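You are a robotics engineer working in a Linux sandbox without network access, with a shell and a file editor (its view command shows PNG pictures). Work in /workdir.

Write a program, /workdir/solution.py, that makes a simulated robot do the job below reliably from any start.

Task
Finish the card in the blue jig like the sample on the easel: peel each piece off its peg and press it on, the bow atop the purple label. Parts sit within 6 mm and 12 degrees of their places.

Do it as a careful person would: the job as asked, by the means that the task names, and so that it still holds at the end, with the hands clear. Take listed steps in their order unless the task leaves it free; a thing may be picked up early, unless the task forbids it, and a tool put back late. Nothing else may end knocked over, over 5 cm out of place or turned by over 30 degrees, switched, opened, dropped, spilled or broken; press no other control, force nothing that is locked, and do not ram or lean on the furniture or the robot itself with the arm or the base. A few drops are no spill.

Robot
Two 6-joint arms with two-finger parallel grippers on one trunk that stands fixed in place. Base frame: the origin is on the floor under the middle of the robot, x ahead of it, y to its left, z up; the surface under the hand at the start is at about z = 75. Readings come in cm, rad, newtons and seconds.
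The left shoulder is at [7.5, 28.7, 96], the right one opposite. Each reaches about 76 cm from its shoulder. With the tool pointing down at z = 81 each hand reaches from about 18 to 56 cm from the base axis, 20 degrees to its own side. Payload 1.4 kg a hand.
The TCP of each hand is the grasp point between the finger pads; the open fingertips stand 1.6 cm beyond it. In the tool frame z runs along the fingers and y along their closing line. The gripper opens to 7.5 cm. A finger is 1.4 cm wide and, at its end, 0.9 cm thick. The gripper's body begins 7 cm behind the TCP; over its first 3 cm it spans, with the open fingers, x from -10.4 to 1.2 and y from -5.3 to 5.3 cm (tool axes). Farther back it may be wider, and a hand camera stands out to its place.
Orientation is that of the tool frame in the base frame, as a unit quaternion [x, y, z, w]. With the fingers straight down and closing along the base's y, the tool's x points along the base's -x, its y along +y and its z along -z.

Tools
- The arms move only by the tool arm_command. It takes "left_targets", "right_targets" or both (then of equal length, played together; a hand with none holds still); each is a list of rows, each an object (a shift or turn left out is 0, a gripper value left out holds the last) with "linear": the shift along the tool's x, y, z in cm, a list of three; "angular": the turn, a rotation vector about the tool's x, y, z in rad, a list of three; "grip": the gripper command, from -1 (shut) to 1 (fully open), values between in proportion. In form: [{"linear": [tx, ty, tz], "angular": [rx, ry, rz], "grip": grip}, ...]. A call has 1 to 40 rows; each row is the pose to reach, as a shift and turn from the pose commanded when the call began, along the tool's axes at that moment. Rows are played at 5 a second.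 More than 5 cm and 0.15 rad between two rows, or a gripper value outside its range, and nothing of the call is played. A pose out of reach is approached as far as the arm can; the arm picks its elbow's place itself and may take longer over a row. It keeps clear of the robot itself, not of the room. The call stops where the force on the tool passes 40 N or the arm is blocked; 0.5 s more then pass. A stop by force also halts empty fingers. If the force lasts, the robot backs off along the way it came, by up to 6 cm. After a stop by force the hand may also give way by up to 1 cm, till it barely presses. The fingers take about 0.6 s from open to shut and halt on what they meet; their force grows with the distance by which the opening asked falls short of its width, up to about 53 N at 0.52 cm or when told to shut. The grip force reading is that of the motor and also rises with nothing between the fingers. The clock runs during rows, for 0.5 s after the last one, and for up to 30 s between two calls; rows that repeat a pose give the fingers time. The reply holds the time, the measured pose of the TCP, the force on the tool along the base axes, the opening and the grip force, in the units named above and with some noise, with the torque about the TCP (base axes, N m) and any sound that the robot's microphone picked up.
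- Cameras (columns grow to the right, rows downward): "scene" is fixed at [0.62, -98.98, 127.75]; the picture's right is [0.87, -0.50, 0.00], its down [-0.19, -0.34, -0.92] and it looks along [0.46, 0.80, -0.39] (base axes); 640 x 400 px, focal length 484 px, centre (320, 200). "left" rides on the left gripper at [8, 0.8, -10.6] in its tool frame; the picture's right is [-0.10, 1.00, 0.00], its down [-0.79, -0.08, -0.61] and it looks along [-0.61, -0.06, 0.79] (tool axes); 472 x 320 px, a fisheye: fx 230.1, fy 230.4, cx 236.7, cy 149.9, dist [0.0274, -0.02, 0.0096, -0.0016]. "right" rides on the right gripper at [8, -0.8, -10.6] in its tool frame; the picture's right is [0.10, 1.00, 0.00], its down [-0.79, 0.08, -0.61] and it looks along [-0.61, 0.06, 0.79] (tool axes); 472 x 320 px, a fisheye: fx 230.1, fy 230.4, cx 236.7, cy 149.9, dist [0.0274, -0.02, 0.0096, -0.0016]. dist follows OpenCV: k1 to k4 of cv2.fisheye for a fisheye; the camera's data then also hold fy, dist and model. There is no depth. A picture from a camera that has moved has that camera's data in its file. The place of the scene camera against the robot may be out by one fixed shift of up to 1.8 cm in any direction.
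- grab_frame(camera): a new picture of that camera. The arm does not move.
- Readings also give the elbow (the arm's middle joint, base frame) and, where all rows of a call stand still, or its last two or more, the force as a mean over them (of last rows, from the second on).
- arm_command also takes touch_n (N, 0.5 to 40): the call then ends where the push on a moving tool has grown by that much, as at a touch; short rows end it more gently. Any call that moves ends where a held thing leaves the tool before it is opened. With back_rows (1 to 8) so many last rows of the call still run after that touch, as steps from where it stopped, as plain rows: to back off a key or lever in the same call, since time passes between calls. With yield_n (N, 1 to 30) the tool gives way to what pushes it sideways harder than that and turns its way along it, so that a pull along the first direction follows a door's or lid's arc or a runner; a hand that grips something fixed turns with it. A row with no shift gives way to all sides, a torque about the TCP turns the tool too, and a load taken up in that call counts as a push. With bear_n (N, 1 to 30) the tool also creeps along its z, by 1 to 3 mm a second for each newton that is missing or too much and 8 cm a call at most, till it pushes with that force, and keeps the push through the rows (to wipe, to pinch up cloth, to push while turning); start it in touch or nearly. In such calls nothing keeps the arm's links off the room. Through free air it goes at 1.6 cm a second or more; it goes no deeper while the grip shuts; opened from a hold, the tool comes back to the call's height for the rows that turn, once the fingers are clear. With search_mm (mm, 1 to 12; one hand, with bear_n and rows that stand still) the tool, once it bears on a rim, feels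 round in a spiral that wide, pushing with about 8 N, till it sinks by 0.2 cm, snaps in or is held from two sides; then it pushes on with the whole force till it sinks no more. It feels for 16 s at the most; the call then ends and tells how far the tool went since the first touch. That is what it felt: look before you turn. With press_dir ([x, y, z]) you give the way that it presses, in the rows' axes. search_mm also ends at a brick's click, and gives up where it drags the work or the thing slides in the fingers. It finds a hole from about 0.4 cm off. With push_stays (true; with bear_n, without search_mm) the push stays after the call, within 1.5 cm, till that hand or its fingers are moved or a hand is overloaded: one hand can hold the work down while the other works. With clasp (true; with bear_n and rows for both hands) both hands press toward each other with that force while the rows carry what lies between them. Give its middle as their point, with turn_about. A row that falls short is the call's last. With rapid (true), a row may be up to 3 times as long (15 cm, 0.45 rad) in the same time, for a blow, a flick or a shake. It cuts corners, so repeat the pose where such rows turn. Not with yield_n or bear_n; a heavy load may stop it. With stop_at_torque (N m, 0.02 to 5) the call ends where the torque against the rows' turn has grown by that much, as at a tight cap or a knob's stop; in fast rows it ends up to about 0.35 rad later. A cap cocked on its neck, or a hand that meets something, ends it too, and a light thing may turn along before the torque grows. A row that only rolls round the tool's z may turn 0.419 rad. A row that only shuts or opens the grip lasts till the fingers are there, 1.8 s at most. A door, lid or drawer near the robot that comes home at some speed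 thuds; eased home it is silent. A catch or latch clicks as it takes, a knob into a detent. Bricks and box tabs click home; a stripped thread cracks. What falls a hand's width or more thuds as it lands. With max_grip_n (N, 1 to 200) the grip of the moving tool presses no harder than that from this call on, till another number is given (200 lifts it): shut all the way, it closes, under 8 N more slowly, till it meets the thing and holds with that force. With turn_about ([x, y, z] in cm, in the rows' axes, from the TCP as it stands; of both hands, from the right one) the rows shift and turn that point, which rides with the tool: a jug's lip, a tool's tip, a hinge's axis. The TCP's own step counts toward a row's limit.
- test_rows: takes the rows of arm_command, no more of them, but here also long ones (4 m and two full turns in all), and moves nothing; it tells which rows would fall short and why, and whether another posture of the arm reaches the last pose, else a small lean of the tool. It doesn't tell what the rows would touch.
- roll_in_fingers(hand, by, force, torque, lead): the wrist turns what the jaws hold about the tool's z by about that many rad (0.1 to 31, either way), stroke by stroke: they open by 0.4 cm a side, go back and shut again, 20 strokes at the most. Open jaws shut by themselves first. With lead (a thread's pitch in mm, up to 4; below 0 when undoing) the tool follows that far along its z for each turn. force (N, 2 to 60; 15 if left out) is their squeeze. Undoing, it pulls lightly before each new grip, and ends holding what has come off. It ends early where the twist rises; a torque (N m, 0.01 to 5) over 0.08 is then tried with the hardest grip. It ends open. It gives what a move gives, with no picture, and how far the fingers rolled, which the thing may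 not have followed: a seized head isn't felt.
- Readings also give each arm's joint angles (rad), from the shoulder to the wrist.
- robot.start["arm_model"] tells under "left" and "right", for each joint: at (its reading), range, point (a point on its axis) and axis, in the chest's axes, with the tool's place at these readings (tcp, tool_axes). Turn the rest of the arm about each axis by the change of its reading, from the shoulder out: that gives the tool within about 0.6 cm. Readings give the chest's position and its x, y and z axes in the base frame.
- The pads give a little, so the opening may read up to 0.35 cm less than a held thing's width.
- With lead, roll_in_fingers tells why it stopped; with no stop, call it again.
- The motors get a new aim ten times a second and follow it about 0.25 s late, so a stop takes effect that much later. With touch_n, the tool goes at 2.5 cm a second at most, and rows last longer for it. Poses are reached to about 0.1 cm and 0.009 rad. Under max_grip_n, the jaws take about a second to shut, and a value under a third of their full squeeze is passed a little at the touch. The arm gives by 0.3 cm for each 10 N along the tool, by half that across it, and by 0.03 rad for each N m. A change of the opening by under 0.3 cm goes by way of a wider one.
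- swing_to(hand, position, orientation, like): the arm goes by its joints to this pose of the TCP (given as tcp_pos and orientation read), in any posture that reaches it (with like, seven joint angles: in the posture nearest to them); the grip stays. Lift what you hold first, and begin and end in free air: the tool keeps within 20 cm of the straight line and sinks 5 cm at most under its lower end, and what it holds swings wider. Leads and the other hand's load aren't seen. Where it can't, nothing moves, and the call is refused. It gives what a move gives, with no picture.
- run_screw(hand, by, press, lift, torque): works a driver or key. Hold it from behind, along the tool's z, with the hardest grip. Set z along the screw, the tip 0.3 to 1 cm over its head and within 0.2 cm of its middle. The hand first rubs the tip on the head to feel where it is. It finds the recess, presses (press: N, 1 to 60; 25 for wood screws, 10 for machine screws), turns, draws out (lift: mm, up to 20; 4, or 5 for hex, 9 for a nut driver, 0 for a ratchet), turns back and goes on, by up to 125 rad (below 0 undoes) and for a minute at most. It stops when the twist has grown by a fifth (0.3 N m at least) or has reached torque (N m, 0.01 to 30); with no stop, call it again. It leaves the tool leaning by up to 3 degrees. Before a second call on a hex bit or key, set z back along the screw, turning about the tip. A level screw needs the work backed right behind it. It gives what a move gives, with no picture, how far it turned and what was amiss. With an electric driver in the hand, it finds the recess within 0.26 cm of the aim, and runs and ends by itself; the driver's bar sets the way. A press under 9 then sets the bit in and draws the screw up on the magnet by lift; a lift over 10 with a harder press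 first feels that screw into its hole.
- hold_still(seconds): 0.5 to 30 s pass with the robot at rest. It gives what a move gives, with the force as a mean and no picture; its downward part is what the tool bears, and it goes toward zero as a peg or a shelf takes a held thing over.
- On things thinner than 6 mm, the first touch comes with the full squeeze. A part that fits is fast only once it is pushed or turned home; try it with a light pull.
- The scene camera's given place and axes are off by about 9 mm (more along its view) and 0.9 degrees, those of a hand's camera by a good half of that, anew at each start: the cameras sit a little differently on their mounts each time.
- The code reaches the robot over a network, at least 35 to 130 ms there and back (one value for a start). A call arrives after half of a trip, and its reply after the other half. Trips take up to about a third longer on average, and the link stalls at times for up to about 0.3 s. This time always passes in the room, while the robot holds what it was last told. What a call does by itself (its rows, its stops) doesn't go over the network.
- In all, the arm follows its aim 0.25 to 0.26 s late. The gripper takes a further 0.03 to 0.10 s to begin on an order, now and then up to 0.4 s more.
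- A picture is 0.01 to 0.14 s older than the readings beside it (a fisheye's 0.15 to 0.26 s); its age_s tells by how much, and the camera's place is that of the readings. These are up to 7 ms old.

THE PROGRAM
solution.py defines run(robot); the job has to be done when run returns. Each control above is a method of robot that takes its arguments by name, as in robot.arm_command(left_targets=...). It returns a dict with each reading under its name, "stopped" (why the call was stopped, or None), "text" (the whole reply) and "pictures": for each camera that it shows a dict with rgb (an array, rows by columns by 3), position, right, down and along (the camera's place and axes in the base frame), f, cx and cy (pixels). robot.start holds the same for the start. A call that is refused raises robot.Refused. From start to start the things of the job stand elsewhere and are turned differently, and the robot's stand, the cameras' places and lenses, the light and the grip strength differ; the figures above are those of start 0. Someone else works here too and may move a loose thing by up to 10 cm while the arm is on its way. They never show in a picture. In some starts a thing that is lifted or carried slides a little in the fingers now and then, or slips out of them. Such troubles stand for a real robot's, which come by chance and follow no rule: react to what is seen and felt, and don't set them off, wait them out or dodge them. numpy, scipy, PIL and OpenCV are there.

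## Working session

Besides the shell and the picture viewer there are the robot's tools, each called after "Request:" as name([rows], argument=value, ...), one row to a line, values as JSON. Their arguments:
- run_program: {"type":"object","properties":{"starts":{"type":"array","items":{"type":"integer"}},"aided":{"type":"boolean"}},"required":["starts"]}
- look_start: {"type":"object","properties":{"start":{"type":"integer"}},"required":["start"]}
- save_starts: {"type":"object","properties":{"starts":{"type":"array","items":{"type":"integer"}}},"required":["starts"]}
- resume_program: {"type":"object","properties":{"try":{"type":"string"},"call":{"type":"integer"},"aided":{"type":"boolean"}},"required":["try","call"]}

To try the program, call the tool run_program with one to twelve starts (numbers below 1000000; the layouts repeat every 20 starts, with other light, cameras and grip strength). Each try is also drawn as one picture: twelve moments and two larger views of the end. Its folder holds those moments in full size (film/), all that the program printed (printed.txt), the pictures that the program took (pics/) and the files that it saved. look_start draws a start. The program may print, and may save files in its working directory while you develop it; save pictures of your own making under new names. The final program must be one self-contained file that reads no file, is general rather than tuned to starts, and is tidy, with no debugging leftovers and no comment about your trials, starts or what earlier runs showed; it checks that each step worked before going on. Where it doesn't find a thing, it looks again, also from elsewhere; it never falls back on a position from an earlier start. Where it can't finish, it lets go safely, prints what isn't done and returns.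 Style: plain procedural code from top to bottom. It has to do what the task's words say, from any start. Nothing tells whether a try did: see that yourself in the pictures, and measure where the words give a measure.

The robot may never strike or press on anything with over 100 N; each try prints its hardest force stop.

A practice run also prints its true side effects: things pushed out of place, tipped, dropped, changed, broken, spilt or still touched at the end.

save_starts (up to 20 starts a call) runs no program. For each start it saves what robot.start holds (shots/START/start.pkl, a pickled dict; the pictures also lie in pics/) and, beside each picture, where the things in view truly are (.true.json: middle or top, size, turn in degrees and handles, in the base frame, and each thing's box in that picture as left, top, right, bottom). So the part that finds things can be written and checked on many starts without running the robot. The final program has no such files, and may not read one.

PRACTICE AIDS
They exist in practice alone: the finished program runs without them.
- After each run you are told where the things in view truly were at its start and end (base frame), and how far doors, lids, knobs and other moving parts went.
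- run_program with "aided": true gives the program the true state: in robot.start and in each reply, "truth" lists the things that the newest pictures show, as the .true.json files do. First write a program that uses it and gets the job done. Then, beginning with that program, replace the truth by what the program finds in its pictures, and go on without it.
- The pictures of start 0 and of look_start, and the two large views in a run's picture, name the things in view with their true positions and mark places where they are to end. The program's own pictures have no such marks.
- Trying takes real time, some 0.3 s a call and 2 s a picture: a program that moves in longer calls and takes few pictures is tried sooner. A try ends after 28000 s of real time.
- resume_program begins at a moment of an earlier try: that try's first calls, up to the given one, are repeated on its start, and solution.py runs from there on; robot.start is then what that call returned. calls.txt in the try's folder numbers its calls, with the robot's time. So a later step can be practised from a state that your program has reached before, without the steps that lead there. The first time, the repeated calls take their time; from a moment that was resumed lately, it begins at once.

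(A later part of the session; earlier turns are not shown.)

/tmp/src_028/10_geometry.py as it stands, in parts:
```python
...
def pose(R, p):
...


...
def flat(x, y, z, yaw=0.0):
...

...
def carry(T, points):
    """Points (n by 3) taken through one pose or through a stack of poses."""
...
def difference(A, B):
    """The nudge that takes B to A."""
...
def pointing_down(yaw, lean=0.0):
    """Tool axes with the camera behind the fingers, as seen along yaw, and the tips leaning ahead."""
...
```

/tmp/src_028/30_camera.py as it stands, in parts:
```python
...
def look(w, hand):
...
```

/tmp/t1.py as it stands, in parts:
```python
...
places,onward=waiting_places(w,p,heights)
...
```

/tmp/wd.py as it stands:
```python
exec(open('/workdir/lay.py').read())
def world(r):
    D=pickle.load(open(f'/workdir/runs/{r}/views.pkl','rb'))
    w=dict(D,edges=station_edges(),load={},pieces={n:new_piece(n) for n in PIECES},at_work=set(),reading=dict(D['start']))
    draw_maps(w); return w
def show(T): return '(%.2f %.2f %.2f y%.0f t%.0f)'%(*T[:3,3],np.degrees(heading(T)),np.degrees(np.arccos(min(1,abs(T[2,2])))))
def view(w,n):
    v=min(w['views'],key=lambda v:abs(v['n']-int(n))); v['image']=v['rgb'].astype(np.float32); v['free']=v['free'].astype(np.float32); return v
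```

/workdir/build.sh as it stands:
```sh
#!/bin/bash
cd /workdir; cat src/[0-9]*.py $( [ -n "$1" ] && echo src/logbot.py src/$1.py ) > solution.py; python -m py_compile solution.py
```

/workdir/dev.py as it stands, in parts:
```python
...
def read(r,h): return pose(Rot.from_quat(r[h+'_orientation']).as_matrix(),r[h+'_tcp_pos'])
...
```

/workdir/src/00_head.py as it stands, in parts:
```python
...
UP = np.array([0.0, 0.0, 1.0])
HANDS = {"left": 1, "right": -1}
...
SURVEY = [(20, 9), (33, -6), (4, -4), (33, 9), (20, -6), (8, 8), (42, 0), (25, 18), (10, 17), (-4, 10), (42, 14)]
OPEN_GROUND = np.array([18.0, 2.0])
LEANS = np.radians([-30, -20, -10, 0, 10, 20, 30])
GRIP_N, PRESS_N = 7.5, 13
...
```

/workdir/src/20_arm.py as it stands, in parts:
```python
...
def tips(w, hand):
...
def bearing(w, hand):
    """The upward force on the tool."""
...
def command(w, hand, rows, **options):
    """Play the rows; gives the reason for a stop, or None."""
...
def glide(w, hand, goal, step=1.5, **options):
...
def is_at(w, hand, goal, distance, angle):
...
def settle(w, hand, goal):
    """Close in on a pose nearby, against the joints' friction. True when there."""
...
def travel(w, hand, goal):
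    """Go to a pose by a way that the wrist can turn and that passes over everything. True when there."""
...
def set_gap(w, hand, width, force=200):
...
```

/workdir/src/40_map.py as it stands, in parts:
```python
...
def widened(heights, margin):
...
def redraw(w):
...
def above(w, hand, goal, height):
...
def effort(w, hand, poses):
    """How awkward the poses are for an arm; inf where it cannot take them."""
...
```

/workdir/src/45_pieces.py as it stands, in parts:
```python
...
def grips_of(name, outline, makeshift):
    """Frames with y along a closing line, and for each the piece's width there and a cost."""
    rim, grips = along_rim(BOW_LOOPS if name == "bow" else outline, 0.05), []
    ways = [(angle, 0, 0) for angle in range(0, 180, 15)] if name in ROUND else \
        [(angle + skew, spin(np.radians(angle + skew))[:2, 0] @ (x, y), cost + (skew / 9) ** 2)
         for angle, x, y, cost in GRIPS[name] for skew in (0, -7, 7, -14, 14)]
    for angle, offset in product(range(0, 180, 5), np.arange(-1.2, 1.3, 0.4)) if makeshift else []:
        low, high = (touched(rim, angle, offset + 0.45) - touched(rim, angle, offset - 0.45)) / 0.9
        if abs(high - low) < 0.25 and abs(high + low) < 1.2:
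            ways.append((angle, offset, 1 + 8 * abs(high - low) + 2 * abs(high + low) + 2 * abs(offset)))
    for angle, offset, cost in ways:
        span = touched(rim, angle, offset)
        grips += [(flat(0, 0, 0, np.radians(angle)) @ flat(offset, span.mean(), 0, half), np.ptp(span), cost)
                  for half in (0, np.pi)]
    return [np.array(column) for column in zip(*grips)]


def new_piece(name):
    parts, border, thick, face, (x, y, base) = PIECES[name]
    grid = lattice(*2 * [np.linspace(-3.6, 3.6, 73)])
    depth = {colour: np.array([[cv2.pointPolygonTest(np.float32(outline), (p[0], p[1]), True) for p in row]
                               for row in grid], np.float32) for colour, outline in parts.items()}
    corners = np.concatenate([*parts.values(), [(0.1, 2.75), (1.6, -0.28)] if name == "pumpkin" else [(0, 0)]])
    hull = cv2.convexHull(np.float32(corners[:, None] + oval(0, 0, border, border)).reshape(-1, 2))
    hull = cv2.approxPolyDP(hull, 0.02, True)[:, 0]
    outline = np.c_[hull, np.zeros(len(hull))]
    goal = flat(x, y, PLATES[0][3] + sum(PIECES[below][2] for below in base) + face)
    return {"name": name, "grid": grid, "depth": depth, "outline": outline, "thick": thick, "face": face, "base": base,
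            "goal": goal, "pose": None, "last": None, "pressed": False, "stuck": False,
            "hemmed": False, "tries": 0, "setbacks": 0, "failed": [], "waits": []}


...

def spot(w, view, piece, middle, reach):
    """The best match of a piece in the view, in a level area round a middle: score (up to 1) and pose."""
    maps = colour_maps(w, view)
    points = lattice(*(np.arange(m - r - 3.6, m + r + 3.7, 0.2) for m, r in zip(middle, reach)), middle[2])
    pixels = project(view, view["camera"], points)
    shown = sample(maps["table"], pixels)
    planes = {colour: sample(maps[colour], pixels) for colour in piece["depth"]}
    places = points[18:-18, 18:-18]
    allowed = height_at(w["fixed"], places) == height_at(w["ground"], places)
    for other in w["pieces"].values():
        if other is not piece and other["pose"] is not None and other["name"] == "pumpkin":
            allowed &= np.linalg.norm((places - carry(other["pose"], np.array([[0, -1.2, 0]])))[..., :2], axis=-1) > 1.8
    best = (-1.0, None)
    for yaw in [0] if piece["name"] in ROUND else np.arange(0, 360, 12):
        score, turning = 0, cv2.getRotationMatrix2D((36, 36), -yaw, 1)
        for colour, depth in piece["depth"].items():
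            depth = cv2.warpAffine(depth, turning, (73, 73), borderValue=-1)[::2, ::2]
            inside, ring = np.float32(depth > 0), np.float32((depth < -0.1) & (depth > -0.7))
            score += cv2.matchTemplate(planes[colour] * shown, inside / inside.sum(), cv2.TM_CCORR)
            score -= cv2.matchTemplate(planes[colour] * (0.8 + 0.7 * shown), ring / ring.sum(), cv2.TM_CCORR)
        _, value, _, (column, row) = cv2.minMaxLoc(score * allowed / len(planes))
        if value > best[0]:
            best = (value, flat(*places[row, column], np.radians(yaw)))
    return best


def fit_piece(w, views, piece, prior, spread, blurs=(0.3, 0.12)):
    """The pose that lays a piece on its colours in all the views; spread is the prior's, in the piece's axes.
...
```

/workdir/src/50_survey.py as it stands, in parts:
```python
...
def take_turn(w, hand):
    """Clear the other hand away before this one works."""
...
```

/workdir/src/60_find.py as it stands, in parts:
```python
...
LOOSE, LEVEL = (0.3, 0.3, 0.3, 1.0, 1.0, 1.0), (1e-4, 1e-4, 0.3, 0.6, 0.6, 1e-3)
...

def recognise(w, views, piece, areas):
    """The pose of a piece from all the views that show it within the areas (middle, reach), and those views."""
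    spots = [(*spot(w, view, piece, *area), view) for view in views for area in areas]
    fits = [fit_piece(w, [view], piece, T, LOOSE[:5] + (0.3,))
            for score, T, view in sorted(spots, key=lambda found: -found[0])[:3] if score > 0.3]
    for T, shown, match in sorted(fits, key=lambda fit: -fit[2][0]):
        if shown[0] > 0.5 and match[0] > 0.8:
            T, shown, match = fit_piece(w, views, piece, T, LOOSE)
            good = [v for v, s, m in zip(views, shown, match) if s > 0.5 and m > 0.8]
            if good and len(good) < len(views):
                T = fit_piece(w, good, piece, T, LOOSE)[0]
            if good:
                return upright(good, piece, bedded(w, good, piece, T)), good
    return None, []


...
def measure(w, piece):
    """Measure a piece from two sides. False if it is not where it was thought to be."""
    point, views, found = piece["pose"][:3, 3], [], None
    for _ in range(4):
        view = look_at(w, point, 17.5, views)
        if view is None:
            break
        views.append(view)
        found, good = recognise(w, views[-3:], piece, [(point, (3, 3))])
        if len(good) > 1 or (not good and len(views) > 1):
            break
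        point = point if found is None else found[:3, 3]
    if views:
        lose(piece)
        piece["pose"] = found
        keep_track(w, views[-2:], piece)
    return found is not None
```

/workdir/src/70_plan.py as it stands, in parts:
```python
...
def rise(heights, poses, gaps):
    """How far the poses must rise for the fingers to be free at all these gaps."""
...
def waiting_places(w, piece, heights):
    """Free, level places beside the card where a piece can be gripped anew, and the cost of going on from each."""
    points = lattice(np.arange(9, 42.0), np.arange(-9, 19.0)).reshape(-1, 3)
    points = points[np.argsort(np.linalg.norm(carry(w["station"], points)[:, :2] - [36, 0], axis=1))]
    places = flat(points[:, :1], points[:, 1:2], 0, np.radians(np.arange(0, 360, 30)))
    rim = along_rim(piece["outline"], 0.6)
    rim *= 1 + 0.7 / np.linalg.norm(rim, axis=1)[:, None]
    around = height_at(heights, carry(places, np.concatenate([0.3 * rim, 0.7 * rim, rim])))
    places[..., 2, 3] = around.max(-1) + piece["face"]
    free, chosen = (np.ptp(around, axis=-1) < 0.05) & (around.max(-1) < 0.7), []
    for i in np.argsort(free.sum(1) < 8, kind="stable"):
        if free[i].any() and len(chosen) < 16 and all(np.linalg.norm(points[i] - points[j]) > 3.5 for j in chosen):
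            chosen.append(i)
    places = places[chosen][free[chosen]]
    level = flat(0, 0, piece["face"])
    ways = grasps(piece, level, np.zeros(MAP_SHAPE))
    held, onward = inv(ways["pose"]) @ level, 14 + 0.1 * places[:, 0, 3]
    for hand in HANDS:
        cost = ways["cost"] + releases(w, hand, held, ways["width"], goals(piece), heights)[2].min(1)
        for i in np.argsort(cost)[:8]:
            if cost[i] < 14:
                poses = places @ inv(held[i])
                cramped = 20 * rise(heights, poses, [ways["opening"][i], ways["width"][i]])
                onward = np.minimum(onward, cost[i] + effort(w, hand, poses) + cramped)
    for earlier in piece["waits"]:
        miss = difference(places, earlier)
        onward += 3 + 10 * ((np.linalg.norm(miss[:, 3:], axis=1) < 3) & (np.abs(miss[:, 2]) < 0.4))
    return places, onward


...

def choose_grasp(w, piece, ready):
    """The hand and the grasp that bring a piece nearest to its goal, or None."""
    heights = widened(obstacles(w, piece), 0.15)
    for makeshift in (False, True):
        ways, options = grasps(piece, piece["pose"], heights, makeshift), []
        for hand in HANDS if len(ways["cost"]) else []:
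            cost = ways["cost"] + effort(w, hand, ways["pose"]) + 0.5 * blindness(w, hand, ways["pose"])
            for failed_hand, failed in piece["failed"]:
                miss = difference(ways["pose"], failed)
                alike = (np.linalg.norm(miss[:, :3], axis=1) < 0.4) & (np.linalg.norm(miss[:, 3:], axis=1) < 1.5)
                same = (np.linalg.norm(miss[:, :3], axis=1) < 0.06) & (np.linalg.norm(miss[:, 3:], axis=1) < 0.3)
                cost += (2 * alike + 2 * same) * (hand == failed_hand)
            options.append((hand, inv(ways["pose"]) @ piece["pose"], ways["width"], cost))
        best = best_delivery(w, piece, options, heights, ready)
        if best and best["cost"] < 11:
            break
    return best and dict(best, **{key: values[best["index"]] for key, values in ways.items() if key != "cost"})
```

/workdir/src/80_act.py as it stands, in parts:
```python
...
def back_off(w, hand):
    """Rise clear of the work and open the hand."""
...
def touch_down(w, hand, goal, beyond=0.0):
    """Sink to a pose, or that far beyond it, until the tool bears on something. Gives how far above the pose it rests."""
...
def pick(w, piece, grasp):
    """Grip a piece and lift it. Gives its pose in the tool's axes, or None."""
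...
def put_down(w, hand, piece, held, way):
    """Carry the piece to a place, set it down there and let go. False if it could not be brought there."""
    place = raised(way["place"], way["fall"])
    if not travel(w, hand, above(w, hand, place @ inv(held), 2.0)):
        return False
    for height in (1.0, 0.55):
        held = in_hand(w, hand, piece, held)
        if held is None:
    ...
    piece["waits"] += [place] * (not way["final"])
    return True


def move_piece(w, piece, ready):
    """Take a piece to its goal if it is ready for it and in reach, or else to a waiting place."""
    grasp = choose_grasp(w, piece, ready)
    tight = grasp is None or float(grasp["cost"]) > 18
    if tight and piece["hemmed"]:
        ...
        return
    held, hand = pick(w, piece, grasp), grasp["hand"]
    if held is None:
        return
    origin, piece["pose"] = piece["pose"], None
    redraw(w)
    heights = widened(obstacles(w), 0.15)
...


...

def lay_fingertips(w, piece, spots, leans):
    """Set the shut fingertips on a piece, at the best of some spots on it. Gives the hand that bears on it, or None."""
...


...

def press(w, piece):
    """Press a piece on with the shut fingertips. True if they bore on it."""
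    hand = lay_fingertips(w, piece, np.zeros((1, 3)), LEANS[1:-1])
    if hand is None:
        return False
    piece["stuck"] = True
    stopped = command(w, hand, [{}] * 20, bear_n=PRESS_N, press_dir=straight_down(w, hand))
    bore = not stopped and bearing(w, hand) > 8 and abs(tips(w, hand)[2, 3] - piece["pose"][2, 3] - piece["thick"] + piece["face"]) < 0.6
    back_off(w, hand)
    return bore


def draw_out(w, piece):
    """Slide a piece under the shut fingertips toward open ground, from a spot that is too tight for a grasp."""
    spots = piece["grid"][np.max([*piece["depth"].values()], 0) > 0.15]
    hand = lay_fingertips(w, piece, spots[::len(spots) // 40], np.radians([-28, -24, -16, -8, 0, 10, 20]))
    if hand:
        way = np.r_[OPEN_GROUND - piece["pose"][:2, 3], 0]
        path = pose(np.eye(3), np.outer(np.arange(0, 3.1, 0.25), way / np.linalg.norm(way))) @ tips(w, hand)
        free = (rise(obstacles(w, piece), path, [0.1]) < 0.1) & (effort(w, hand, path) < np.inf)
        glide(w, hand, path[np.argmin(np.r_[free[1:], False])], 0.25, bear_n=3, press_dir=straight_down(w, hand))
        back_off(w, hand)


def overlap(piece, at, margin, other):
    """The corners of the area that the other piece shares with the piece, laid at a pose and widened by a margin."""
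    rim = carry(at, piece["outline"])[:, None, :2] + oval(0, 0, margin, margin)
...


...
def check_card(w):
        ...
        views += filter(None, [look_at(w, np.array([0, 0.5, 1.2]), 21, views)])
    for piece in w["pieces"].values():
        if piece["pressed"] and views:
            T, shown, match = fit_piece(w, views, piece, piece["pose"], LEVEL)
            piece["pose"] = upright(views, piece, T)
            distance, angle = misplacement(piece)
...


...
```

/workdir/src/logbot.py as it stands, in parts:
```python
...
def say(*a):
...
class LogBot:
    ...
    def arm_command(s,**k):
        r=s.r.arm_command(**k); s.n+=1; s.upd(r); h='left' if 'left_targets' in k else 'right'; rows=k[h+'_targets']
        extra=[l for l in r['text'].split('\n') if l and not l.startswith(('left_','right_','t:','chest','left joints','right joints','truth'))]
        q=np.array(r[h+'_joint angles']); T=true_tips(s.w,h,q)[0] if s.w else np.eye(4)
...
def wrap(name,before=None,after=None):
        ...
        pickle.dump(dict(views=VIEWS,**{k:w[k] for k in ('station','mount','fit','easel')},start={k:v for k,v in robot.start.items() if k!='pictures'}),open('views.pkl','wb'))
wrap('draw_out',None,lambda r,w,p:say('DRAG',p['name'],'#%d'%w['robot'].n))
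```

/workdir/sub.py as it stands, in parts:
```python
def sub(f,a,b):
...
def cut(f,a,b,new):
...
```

View /tmp/v.png

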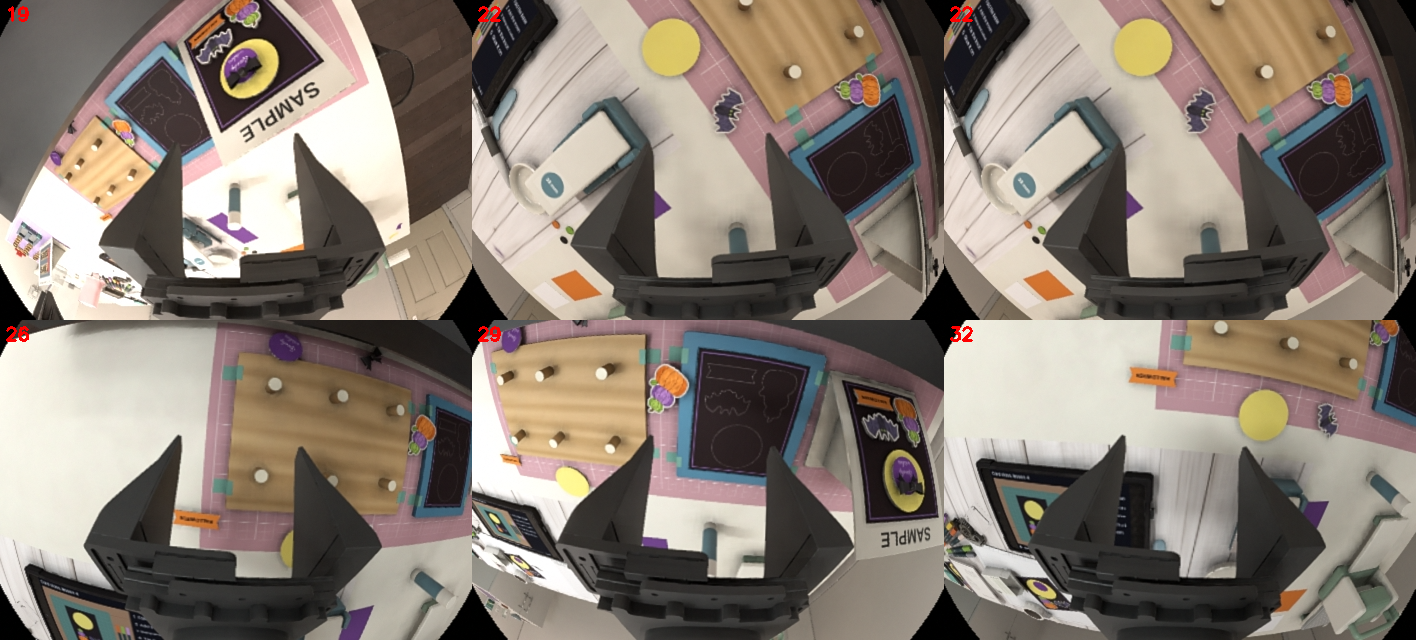

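```bash
cd /workdir; cp -r src /tmp/src_036; rm src/dragtest.py; cat > /tmp/p.py <<'EOF'
from sub import *
f='src/70_plan.py'
sub(f,'''    for i in np.argsort(free.sum(1) < 8, kind="stable"):
        if free[i].any() and len(chosen) < 16 and''','''    for i in np.flatnonzero(free.sum(1) > 3):
        if len(chosen) < 14 and''')
cut(f,'''        for i in np.argsort(cost)[:8]:''','''    for earlier in''','''        order = [i for i in np.argsort(cost) if cost[i] < 12 and ways["opening"][i] > ways["width"][i] + 1][:30]
        if order and len(places):
            poses = places @ inv(held[order])[:, None]
            cramped = rise(heights, poses, [ways[key][order, None] + np.zeros(len(places)) for key in ("opening", "width")])
            onward = np.minimum(onward, (cost[order, None] + effort(w, hand, poses) + 20 * cramped).min(0))
''')
f='src/45_pieces.py'
sub(f,'abs(high - low) < 0.25 and abs(high + low) < 1.2','abs(high - low) < 0.6 and abs(high + low) < 2.0')
sub(f,'"failed": [], "waits": []}','"failed": [], "waits": [], "refuted": []}')
sub(f,'def spot(w, view, piece, middle, reach):','def spot(w, view, piece, middle, reach, avoid):')
cut(f,'''    for other in w["pieces"].values():
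        if other is not piece and other["pose"] is not None and other["name"] == "pumpkin":''','''    best = (-1.0, None)''','''    for point in avoid:
        allowed &= np.linalg.norm(places[..., :2] - point, axis=-1) > 1.8
''')
f='src/60_find.py'
cut(f,'def recognise(','''            T, shown, match = fit_piece(w, views, piece, T, LOOSE)''','''def recognise(w, views, piece, areas, avoid=()):
    """The pose of a piece from all the views that show it within the areas (middle, reach), and those views."""
    pumpkin = w["pieces"]["pumpkin"]["pose"]
    if piece["name"] == "banner" and pumpkin is not None:
        avoid = [*avoid, carry(pumpkin, np.array([[0, -1.5, 0]]))[0, :2]]
    spots = [(*spot(w, view, piece, *area, avoid), view) for view in views for area in areas]
    fits = [fit_piece(w, [view], piece, T, LOOSE[:5] + (0.3,))
            for score, T, view in sorted(spots, key=lambda found: -found[0])[:3] if score > 0.3]
    for T, shown, match in sorted(fits, key=lambda fit: -fit[2][0]):
        if shown[0] > 0.5 and match[0] > 0.8 and all(np.linalg.norm(T[:2, 3] - point) > 1.3 for point in avoid):
''')
sub(f,'''    for piece in w["pieces"].values():
        if piece["pose"] is None:
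            piece["pose"] = recognise(w, views, piece, areas)[0]
''','''    for piece in reversed(w["pieces"].values()):
        if piece["pose"] is None:
            piece["pose"] = recognise(w, views, piece, areas, piece["refuted"])[0]
''')
sub(f,'''                return True
    return False
''','''                return True
    for piece in w["pieces"].values():
        piece["refuted"].clear()
    return False
''')
sub(f,'''        piece["pose"] = found
''','''        piece["pose"] = found
        piece["refuted"] = [] if found is not None else [*piece["refuted"], point[:2]]
''')
f='src/80_act.py'
cut(f,'''    tight = grasp is None or''','''    held, hand = pick(''','''    if grasp is None or (grasp["cost"] > 16 and not piece["hemmed"]):
        piece["hemmed"] = True
        piece["setbacks"] += 2
        return
''')
sub(f,'''    origin, piece["pose"] = piece["pose"], None
''','''    origin = piece["pose"]
    piece.update(pose=None, hemmed=False, failed=[])
''')
cut(f,'def lay_fingertips(','def overlap(','''def press(w, piece):
    """Press a piece on with the shut fingertips. True if they bore on it."""
    yaw, lean = (a.ravel() for a in np.meshgrid(np.radians(np.arange(0, 360, 15)), LEANS[1:-1]))
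    R, top = pointing_down(yaw, lean), piece["pose"][:3, 3] + (piece["thick"] - piece["face"]) * UP
    poses = pose(R, top - 0.6 * np.clip(lean / 0.2, -1, 1)[:, None] * R[:, :, 0])
    costs = {hand: 6 * np.abs(lean) + 20 * rise(widened(w["fixed"], 0.15), poses, [0.1]) + effort(w, hand, poses)
             + retrial(piece, hand, poses) + 2 * (hand not in w["at_work"]) for hand in HANDS}
    hand = min(HANDS, key=lambda hand: costs[hand].min())
    goal, bore = poses[costs[hand].argmin()], False
    if costs[hand].min() > 20:
        return False
    take_turn(w, hand)
    if travel(w, hand, above(w, hand, goal, 2.5)):
        look(w, hand)
        set_gap(w, hand, 0.1, 10)
        glide(w, hand, above(w, hand, goal, 1.0), 0.6)
        if settle(w, hand, above(w, hand, goal, 0.6)) and touch_down(w, hand, goal, 0.5) < 0.35:
            piece["stuck"] = True
            stopped = command(w, hand, [{}] * 20, bear_n=PRESS_N, press_dir=(tips(w, hand)[:3, :3].T @ -UP).tolist())
            bore = not stopped and bearing(w, hand) > 8 and is_at(w, hand, goal, 0.8, 0.2)
        back_off(w, hand)
    piece["failed"] += [(hand, goal)] * (not bore)
    return bore


''')
f='src/70_plan.py'
cut(f,'''            for failed_hand, failed in piece["failed"]:''','''            options.append((hand, inv''','''            cost += retrial(piece, hand, ways["pose"])
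''')
sub(f,'''def choose_grasp(''','''def retrial(piece, hand, poses):
    """A cost for poses like those from which this hand has failed at the piece."""
    cost = np.zeros(len(poses))
    for failed_hand, failed in piece["failed"]:
        angle, distance = np.linalg.norm(difference(poses, failed).reshape(-1, 2, 3), axis=2).T
        cost += (hand == failed_hand) * (2 * ((angle < 0.4) & (distance < 1.5)) + 2 * ((angle < 0.06) & (distance < 0.3)))
    return cost


def choose_grasp(''')
sub('src/00_head.py','OPEN_GROUND = np.array([18.0, 2.0])\n','')
sub('src/logbot.py','''wrap('draw_out',None,lambda r,w,p:say('DRAG',p['name'],'#%d'%w['robot'].n))
''','')
sub('src/logbot.py',"'right joints','truth'","'right joints','truth','head pan','stops so'")
EOF
PYTHONPATH=. python /tmp/p.py; time python /tmp/t1.py | tail -21
cat > /tmp/t2.py <<'EOF'
exec(open('/tmp/wd.py').read())
for r in ('036_start17','033_start17','032_start17','029_start17'):
    try: w=world(r)
    except Exception as e: print(e); continue
    p=w['pieces']['bow']; p['pose']=flat(16.8,-10.35,0.28,np.radians(-141)); redraw(w); t=time.time()
    g=choose_grasp(w,p,False); print(r,g and (g['hand'],g['cost'],g['final'],show(g['pose']),g['width']),time.time()-t)
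w=world('035_start14'); p=w['pieces']['pumpkin']; p['pose']=flat(26.51,-9.42,0.75,np.radians(126))
EOF
python /tmp/t2.py
```

```text
(16.00 -1.00 1.00 y30 t0) 3.507630320084423
(16.00 -1.00 1.00 y-150 t0) 3.572388830576653
(16.00 -1.00 1.00 y180 t0) 3.8176283248672065
(18.00 4.00 1.00 y150 t0) 5.040107642090129
(18.00 4.00 1.00 y-30 t0) 5.786497234166111
(12.00 11.00 0.40 y120 t0) 6.1382477055839795
[[ 9.  13.   0.4]
 [12.  11.   0.4]
 [14.  14.   0.4]
 [16.  -1.   1. ]
 [16.  11.   0.4]
 [18.   4.   1. ]
 [18.  14.   0.4]
 [20.  11.   0.4]
 [24.  11.   0.4]
 [35.  -9.   0.4]
 [36.  -5.   0.4]
 [36.  -1.   0.4]
 [36.   3.   0.4]
 [39.  -9.   0.4]]
right 10.848563535394405 False (34.05 9.74 0.16 y-84 t10) (16.00 -1.00 1.00 y30 t0)
036_start17 None 13.884005546569824
033_start17 None 10.250012397766113
032_start17 None 6.827853202819824
029_start17 None 12.863502025604248
real	0m8.980s
user	0m7.300s
sys	0m0.599s
```

```bash
cd /workdir && ./build.sh dev && wc -l src/*.py solution.py && cat /tmp/s.sh
```

```text
    69 src/00_head.py
    80 src/10_geometry.py
   175 src/20_arm.py
   214 src/30_camera.py
   118 src/40_map.py
   182 src/45_pieces.py
   116 src/50_survey.py
   107 src/60_find.py
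   120 src/70_plan.py
   267 src/80_act.py
    35 src/bond.py
     6 src/collect.py
     1 src/dev.py
    74 src/logbot.py
    21 src/probe.py
    25 src/tilt.py
  1523 solution.py
  3133 total
#!/bin/bash
# short summary of runs
for d in "$@"; do echo "== $d"; grep -E '^(GRASP|PICK|PUT|PRESS|DRAG|SEARCH|CRASH|END|MEASURE.*False)' $d/log.txt | awk '
/^GRASP/{ if($5=="None") printf "[%s nograsp] ",$2; else printf "[%s %s c%s f%s l%s] ",$2,substr($5,1,1),$7,$9,$15; next}
/^PICK/{ if($3!="ok") printf "PICKFAIL%s ",$4; next}
/^PUT/{ if($3!="ok") printf "PUTFAIL%s ",$NF; next}
/^PRESS/{ printf "%s ",($3=="True"?"P":"PRESSFAIL" $4); next}
/^MEASURE/{ printf "lost(%s)%s ",$2,$NF; next}
{ printf "%s ",$0 }'; echo; done
```

```bash
cd /workdir && cat src/00_head.py src/10_geometry.py src/20_arm.py
```

```text
"""Finish the card in the blue jig: take each piece, lay it in its place and press it on.

Lengths are in cm. The card's frame has its origin on the table under the middle of the card,
x to the card's right, y to its top and z up.
"""
from itertools import product

import cv2
import numpy as np
from numpy.linalg import inv
from scipy.ndimage import map_coordinates, maximum_filter1d
from scipy.optimize import least_squares
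from scipy.spatial.transform import Rotation
from scipy.special import ndtr

UP = np.array([0.0, 0.0, 1.0])
HANDS = {"left": 1, "right": -1}
TABLE_Z = 75.0
SAG = 0.4

# The gripper, in the tool's axes from the fingertips; a finger's y counts outward from its pad.
TIP = 1.6
FULL_GAP = 7.5
JOINT_SPARE = np.array([0.1, 0.1, 0.0, 0.45, 0.03, 0.1, 0.06])
FINGER_OUTLINE = [(-3.59, 0, -4.5), (-2.09, 0, -2.1), (-0.4, 0, -0.05), (0.6, 0, 0), (0.6, 0.3, 0),
                  (0.88, 0.61, -3.06), (0.92, 1.96, -6.4)]
FINGER_PARTS = [FINGER_OUTLINE[1:6] + [(0.88, 0, -3.06)],
                FINGER_OUTLINE[:2] + FINGER_OUTLINE[5:] + [(-6.5, 0, -8), (0.9, 0, -8), (0.9, 2.3, -7.5)]]
# The steps that enclose a finger: height above the tip, back, front, thickness, and the number of points along and across.
FINGER_LEVELS = [(-0.04, -0.72, 0.72, 0.9, 3, 3), (1.12, -3.15, 0.9, 1.0, 6, 2), (2.9, -5.1, 1.0, 1.4, 8, 2),
                 (4.7, -7.2, 1.0, 2.0, 6, 2), (6.4, -9.0, 1.0, 2.4, 6, 2)]
BODY_EDGE = (1.2, 0, -8.2)
CAMERA_AXES = {hand: [(-0.0975 * side, 0.9952, 0), (-0.787, -0.077 * side, -0.612), (-0.609, -0.0596 * side, 0.791)]
               for hand, side in HANDS.items()}

COLOURS = {name: np.array(rgb, float) for name, rgb in {
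    "card": (46, 36, 38), "jig": (92, 138, 165), "mat": (190, 151, 158), "wood": (207, 172, 127),
    "white": (240, 236, 228), "tape": (110, 170, 155), "brown": (115, 88, 58), "grey": (135, 133, 128),
    "yellow": (262, 255, 145), "purple": (117, 67, 148), "orange": (250, 148, 63), "lilac": (175, 123, 200),
    "green": (165, 195, 95), "navy": (90, 82, 112), "black": (52, 50, 50)}.items()}

# The station's plates: colour, colour around it, bounds (x0, x1, y0, y1), height of top and of foot.
PLATES = [("card", "jig", (-5.44, 5.44, -7.05, 7.05), 0.8, 0.8),
          ("jig", "mat", (-6.86, 6.86, -8.46, 8.46), 0.8, 0.0),
          ("wood", "mat", (10.6, 32.43, -7.92, 7.92), 0.6, 0.0),
          ("mat", "white", (-27.6, 34.98, -11.48, 12.97), 0.0, 0.0)]

PEGS = [(14.3, 3.98), (22.3, 3.98), (29.5, 3.98), (14.3, -4.5), (22.1, -4.5), (29.0, -4.5)]
PEG_RADIUS, PEG_TOP = 0.6, 2.55
# Room left for the tools behind the mat (bounds, height), and for the easel until its place is known.
KEEP_OUT = [((0.1, 2.9, 17.1, 19.9), 9.5), ((16, 23, 19.7, 25), 6.5), ((16, 23, 25, 34), 8.5), ((34.5, 63, 20.5, 40), 2.0),
            ((-40, -4, 24, 50), 18.0)]
EASEL_ROOM = ((-30, -7, -11, 22), 15.3)
# The easel about the middle of its foot: half width, half depth, height, and the slope and middle of the sample.
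EASEL_X, EASEL_Y, EASEL_TOP, SAMPLE_SLOPE, SAMPLE_MIDDLE = 6.8, 6.1, 15.0, 0.956, (0, -1.32, 6.28)
TABLE_EDGE = -12.0
# The slab that carries the arms (base frame), and the distance from it that the arms keep with these parts of the hand.
SLAB_FRONT, SLAB_BOTTOM, SLAB_TOP, SLAB_SPARE = 15.0, 79.8, 85.0, 1.6
SHELL = [((-9.4, 0.7, -6.1, 6.1), (5.0, 6.2, 7.4, 8.7)), ((-7.4, 0.9, -3.1, 3.1), (10, 12, 14, 16, 19, 22)),
         ((7.7, 9.4, -1.6, 1.6), (12.6, 14, 15.5))]
CELL, MAP_ORIGIN, MAP_SHAPE = 0.1, np.array([-45.0, -60.0]), (1100, 1200)

# Where the left hand stops to look for the station (x, y, yaw; base frame); the right one mirrors it.
FIRST_LOOKS = [[(37, 12, -0.5), (35, 26, -0.6)], [(42, 10, -1.0), (33, 30, 0.3)], [(30, 14, 0.0), (42, 32, -1.2)]]
SURVEY = [(20, 9), (33, -6), (4, -4), (33, 9), (20, -6), (8, 8), (42, 0), (25, 18), (10, 17), (-4, 10), (42, 14)]
LEANS = np.radians([-30, -20, -10, 0, 10, 20, 30])
GRIP_N, PRESS_N = 7.5, 13
TRIES = 12


# ---------------------------------------------------------------- geometry

def pose(R, p):
    R, p = np.asarray(R, float), np.asarray(p, float)
    T = np.zeros(np.broadcast_shapes(R.shape[:-2], p.shape[:-1]) + (4, 4))
    T[..., :3, :3], T[..., :3, 3], T[..., 3, 3] = R, p, 1
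    return T


def turn(v):
    """Rotation matrices of rotation vectors."""
    v = np.array(v, float)
    return Rotation.from_rotvec(v.reshape(-1, 3)).as_matrix().reshape(v.shape + (3,))


def rotation_vector(R):
    return Rotation.from_matrix(np.array(R).reshape(-1, 3, 3)).as_rotvec().reshape(R.shape[:-1])


def spin(angle):
    return turn(np.multiply.outer(angle, UP))


def flat(x, y, z, yaw=0.0):
    return pose(spin(yaw), np.stack(np.broadcast_arrays(x, y, z), -1))


def heading(T):
    return np.arctan2(T[..., 1, 0], T[..., 0, 0])


def carry(T, points):
    """Points (n by 3) taken through one pose or through a stack of poses."""
    return points @ np.swapaxes(T[..., :3, :3], -1, -2) + T[..., None, :3, 3]


def nudge(T, x):
    """T turned about its own origin by x[:3] and shifted by x[3:], in the outer axes."""
    return pose(turn(x[..., :3]) @ T[..., :3, :3], T[..., :3, 3] + x[..., 3:])


def difference(A, B):
    """The nudge that takes B to A."""
    R = A[..., :3, :3] @ np.swapaxes(B[..., :3, :3], -1, -2)
    return np.concatenate([rotation_vector(R), A[..., :3, 3] - B[..., :3, 3]], -1)


def raised(T, height):
    return flat(0, 0, height) @ T


def pointing_down(yaw, lean=0.0):
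    """Tool axes with the camera behind the fingers, as seen along yaw, and the tips leaning ahead."""
    return spin(yaw) @ np.diag([-1.0, 1, -1]) @ turn(np.multiply.outer(lean, [0, -1.0, 0]))


def box(x0, x1, y0, y1):
    return np.array([[x0, y0], [x1, y0], [x1, y1], [x0, y1]], float)


def oval(x, y, rx, ry):
    a = np.linspace(0, 2 * np.pi, 48, endpoint=False)
    return np.c_[x + rx * np.cos(a), y + ry * np.sin(a)]


def along_rim(corners, step):
    """Points round a polygon, at most a step apart."""
    return np.concatenate([np.linspace(a, b, int(np.linalg.norm(b - a) / step) + 1, endpoint=False)
                           for a, b in zip(corners, np.roll(corners, -1, 0))])


def lattice(xs, ys, z=0.0):
    return np.stack(np.broadcast_arrays(*np.meshgrid(xs, ys), z), -1).astype(float)


def soft(error, scale):
    """Residuals whose squares let outliers count for little."""
    return np.sign(error) * np.sqrt(np.log1p((error / scale) ** 2))


# ---------------------------------------------------------------- the arms
# Poses are those of the fingertips in the card's frame unless a name says otherwise.

def read_tips(w, hand, q):
    """Where the motors put the fingertips (base frame), and the Jacobian there."""
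    model = w["start"]["arm_model"][hand]
    T, joints = pose(np.array(w["start"]["chest axes"]).T, w["start"]["chest position"]), []
    for i, (axis, point, at) in enumerate(zip(np.array(model["axis"]), np.array(model["point"]), model["at"])):
        R = turn(np.multiply.outer(q[..., i] - at, axis))
        T = T @ pose(R, point - R @ point)
        joints.append((T[..., :3, :3] @ axis, T[..., :3, :3] @ point + T[..., :3, 3]))
    T = T @ pose(np.array(model["tool_axes"]).T, model["tcp"]) @ flat(0, 0, TIP)
    return T, np.stack([np.concatenate([a, np.cross(a, T[..., :3, 3] - p)], -1) for a, p in joints], -1)


def error_modes(T, J):
    """How likely offsets of the joints, of the tool and of the station shift the fingertips."""
    H = np.zeros(J.shape[:-1] + (16,))
    H[..., :7] = 0.035 * J
    H[..., :3, 7:10], H[..., 3:, 10:13] = 0.01 * T[..., :3, :3], 0.2 * T[..., :3, :3]
    H[..., 3:, 13:] = np.eye(3)
    return H


def true_tips(w, hand, q):
    """Where the fingertips really are, by what the hand's camera has shown so far."""
    fit = w["fit"][hand]
    T, J = read_tips(w, hand, q)
    nearby = np.exp(-((q - fit["q"]) ** 2).sum(-1) / 0.5)[..., None]
    return inv(w["station"]) @ nudge(T, error_modes(T, J) @ fit["offsets"] + nearby * fit["rest"]), J


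def blank_fit():
    return {"A": np.eye(16), "b": np.zeros(16), "offsets": np.zeros(16), "q": 0.0, "rest": np.zeros(6), "views": 0}


def learn_tips(w, hand, q, seen):
    fit = w["fit"][hand]
    T, J = read_tips(w, hand, q)
    H, error = error_modes(T, J), difference(w["station"] @ seen, T)
    weight = np.repeat([0.006, 0.15], 3) ** -2
    fit["A"] += H.T @ (weight[:, None] * H)
    fit["b"] += H.T @ (weight * error)
    offsets = np.linalg.solve(fit["A"], fit["b"])
    fit.update(offsets=offsets, q=q, rest=error - H @ offsets, views=fit["views"] + 1)


def joints_for(w, hand, goal):
    """Joint angles for the poses, and how far they stay inside the joints' ranges (below 0: out of reach)."""
    model = w["start"]["arm_model"][hand]
    low, high = np.array(model["range"]).T
    q = np.zeros(goal.shape[:-2] + (7,)) + model["at"]
    weight = np.repeat([20.0, 1.0], 3)
    for _ in range(14):
        T, J = true_tips(w, hand, q)
        error = (weight * difference(w["station"] @ goal, w["station"] @ T))[..., None]
        Jt = np.swapaxes(J, -1, -2) * weight
        step = np.linalg.solve(Jt @ np.swapaxes(Jt, -1, -2) + np.eye(7), Jt @ error)[..., 0]
        q = q + np.clip(step, -0.6, 0.6)
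        q[..., :6] = np.clip(q[..., :6], (low + JOINT_SPARE / 2)[:6], high[:6])
        q[..., 6] = (q[..., 6] + np.pi) % (2 * np.pi) - np.pi
    room = np.minimum(q - low, high - q) - JOINT_SPARE
    return q, np.where(np.abs(error).max((-1, -2)) < 0.1, room[..., high > low].min(-1), -1.0)


def joints(w, hand):
    return np.array(w["reading"][hand + "_joint angles"])


def tips(w, hand):
    return true_tips(w, hand, joints(w, hand))[0]


def gap(w, hand):
    return w["reading"][hand + "_finger_gap"]


def bearing(w, hand):
    """The upward force on the tool."""
    return w["reading"][hand + "_contact_force"][2]


def command(w, hand, rows, **options):
    """Play the rows; gives the reason for a stop, or None."""
    try:
        w["reading"] = reply = w["robot"].arm_command(**{hand + "_targets": rows}, **options)
    except w["robot"].Refused as refusal:
        return f"refused: {refusal}"
    if "left the tool" in (reply["stopped"] or ""):
        w["load"].pop(hand, None)
    return reply["stopped"] or ("out of reach" if "out of reach" in reply["text"] else None)


def rest(w, hand):
    """Wait until the arm stands still."""
    for _ in range(6):
        before = joints(w, hand)
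        w["reading"] = w["robot"].hold_still(seconds=0.5)
        if np.abs(joints(w, hand) - before).max() < 0.005:
            return


def follow(w, hand, path, step, **options):
    """Go through the poses in rows of at most step cm."""
    q = np.concatenate([[joints(w, hand)], joints_for(w, hand, path)[0]])
    short = difference(path, true_tips(w, hand, q[1:])[0])
    if short[:, 5].max() > 0.6 or np.abs(short * [10, 10, 10, 1, 1, 1]).max() > 3:
        return "out of reach"
    read, fine = read_tips(w, hand, q)[0] @ flat(0, 0, -TIP), []
    for last, T in zip(read, read[1:]):
        move = difference(T, last)
        count = int(max(np.linalg.norm(move[3:]) / step, np.linalg.norm(move[:3]) / 0.13)) + 1
        fine += [nudge(last, move * (i + 1) / count) for i in range(count)]
    origin = read[0]
    while fine:
        local = inv(origin) @ np.array(fine[:38])
        count = int(np.argmax(np.r_[np.abs(heading(local)) > 2.6, True]))
        rows = [{"linear": T[:3, 3].tolist(), "angular": rotation_vector(T[:3, :3]).tolist()} for T in local[:count]]
        origin, fine = fine[count - 1], fine[count:]
        stopped = command(w, hand, rows + rows[-1:], **options)
        if stopped:
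            return stopped
    return None


def glide(w, hand, goal, step=1.5, **options):
    return follow(w, hand, goal[None], step, **options)


def is_at(w, hand, goal, distance, angle):
    miss = difference(goal, tips(w, hand))
    return np.linalg.norm(miss[3:] * [1, 1, 0.6]) < distance and np.linalg.norm(miss[:3]) < angle


def settle(w, hand, goal):
    """Close in on a pose nearby, against the joints' friction. True when there."""
    for _ in range(4):
        if is_at(w, hand, goal, 0.12, 0.025) or glide(w, hand, goal, 0.8):
            break
    return is_at(w, hand, goal, 0.35, 0.06)


def travel(w, hand, goal):
    """Go to a pose by a way that the wrist can turn and that passes over everything. True when there."""
    loaded = holds(w, hand)
    for attempt in range(3):
        here, q = tips(w, hand), joints(w, hand)
        there = joints_for(w, hand, goal)[0]
        move = goal[:3, 3] - here[:3, 3]
        share = np.linspace(0, 1, int(max(np.linalg.norm(move) / 2.5, np.abs(there - q).max() / 0.1)) + 2)[:, None]
        path = true_tips(w, hand, q + share * (there - q))[0]
        straight = pose(path[:, :3, :3], here[:3, 3] + share * move)
        if attempt < 2 and joints_for(w, hand, straight)[1].min() > -0.15:
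            path = straight
        path[-1] = goal
        if len(path) > 2:
            path[:, 2, 3] += maximum_filter1d(np.maximum(0, 1.2 - headroom(w, path, hand)), 3)
            path = off_slab(w, hand, path, 0.7 + attempt)
            path[:, 2, 3] += maximum_filter1d(np.maximum(0, 1.2 - headroom(w, path, hand)), 3)
        stopped = follow(w, hand, np.concatenate([path, goal[None]]), 3.0 if loaded else 4.0)
        if not stopped and is_at(w, hand, goal, 1.0, 0.08):
            return True
        if loaded and not holds(w, hand):
            break
    return False


def holds(w, hand):
    return hand in w["load"] and gap(w, hand) > 0.6


def set_gap(w, hand, width, force=200):
    return command(w, hand, [{"grip": float(np.clip(2 * width / FULL_GAP - 1, -1, 1))}] * 2, max_grip_n=force)
```

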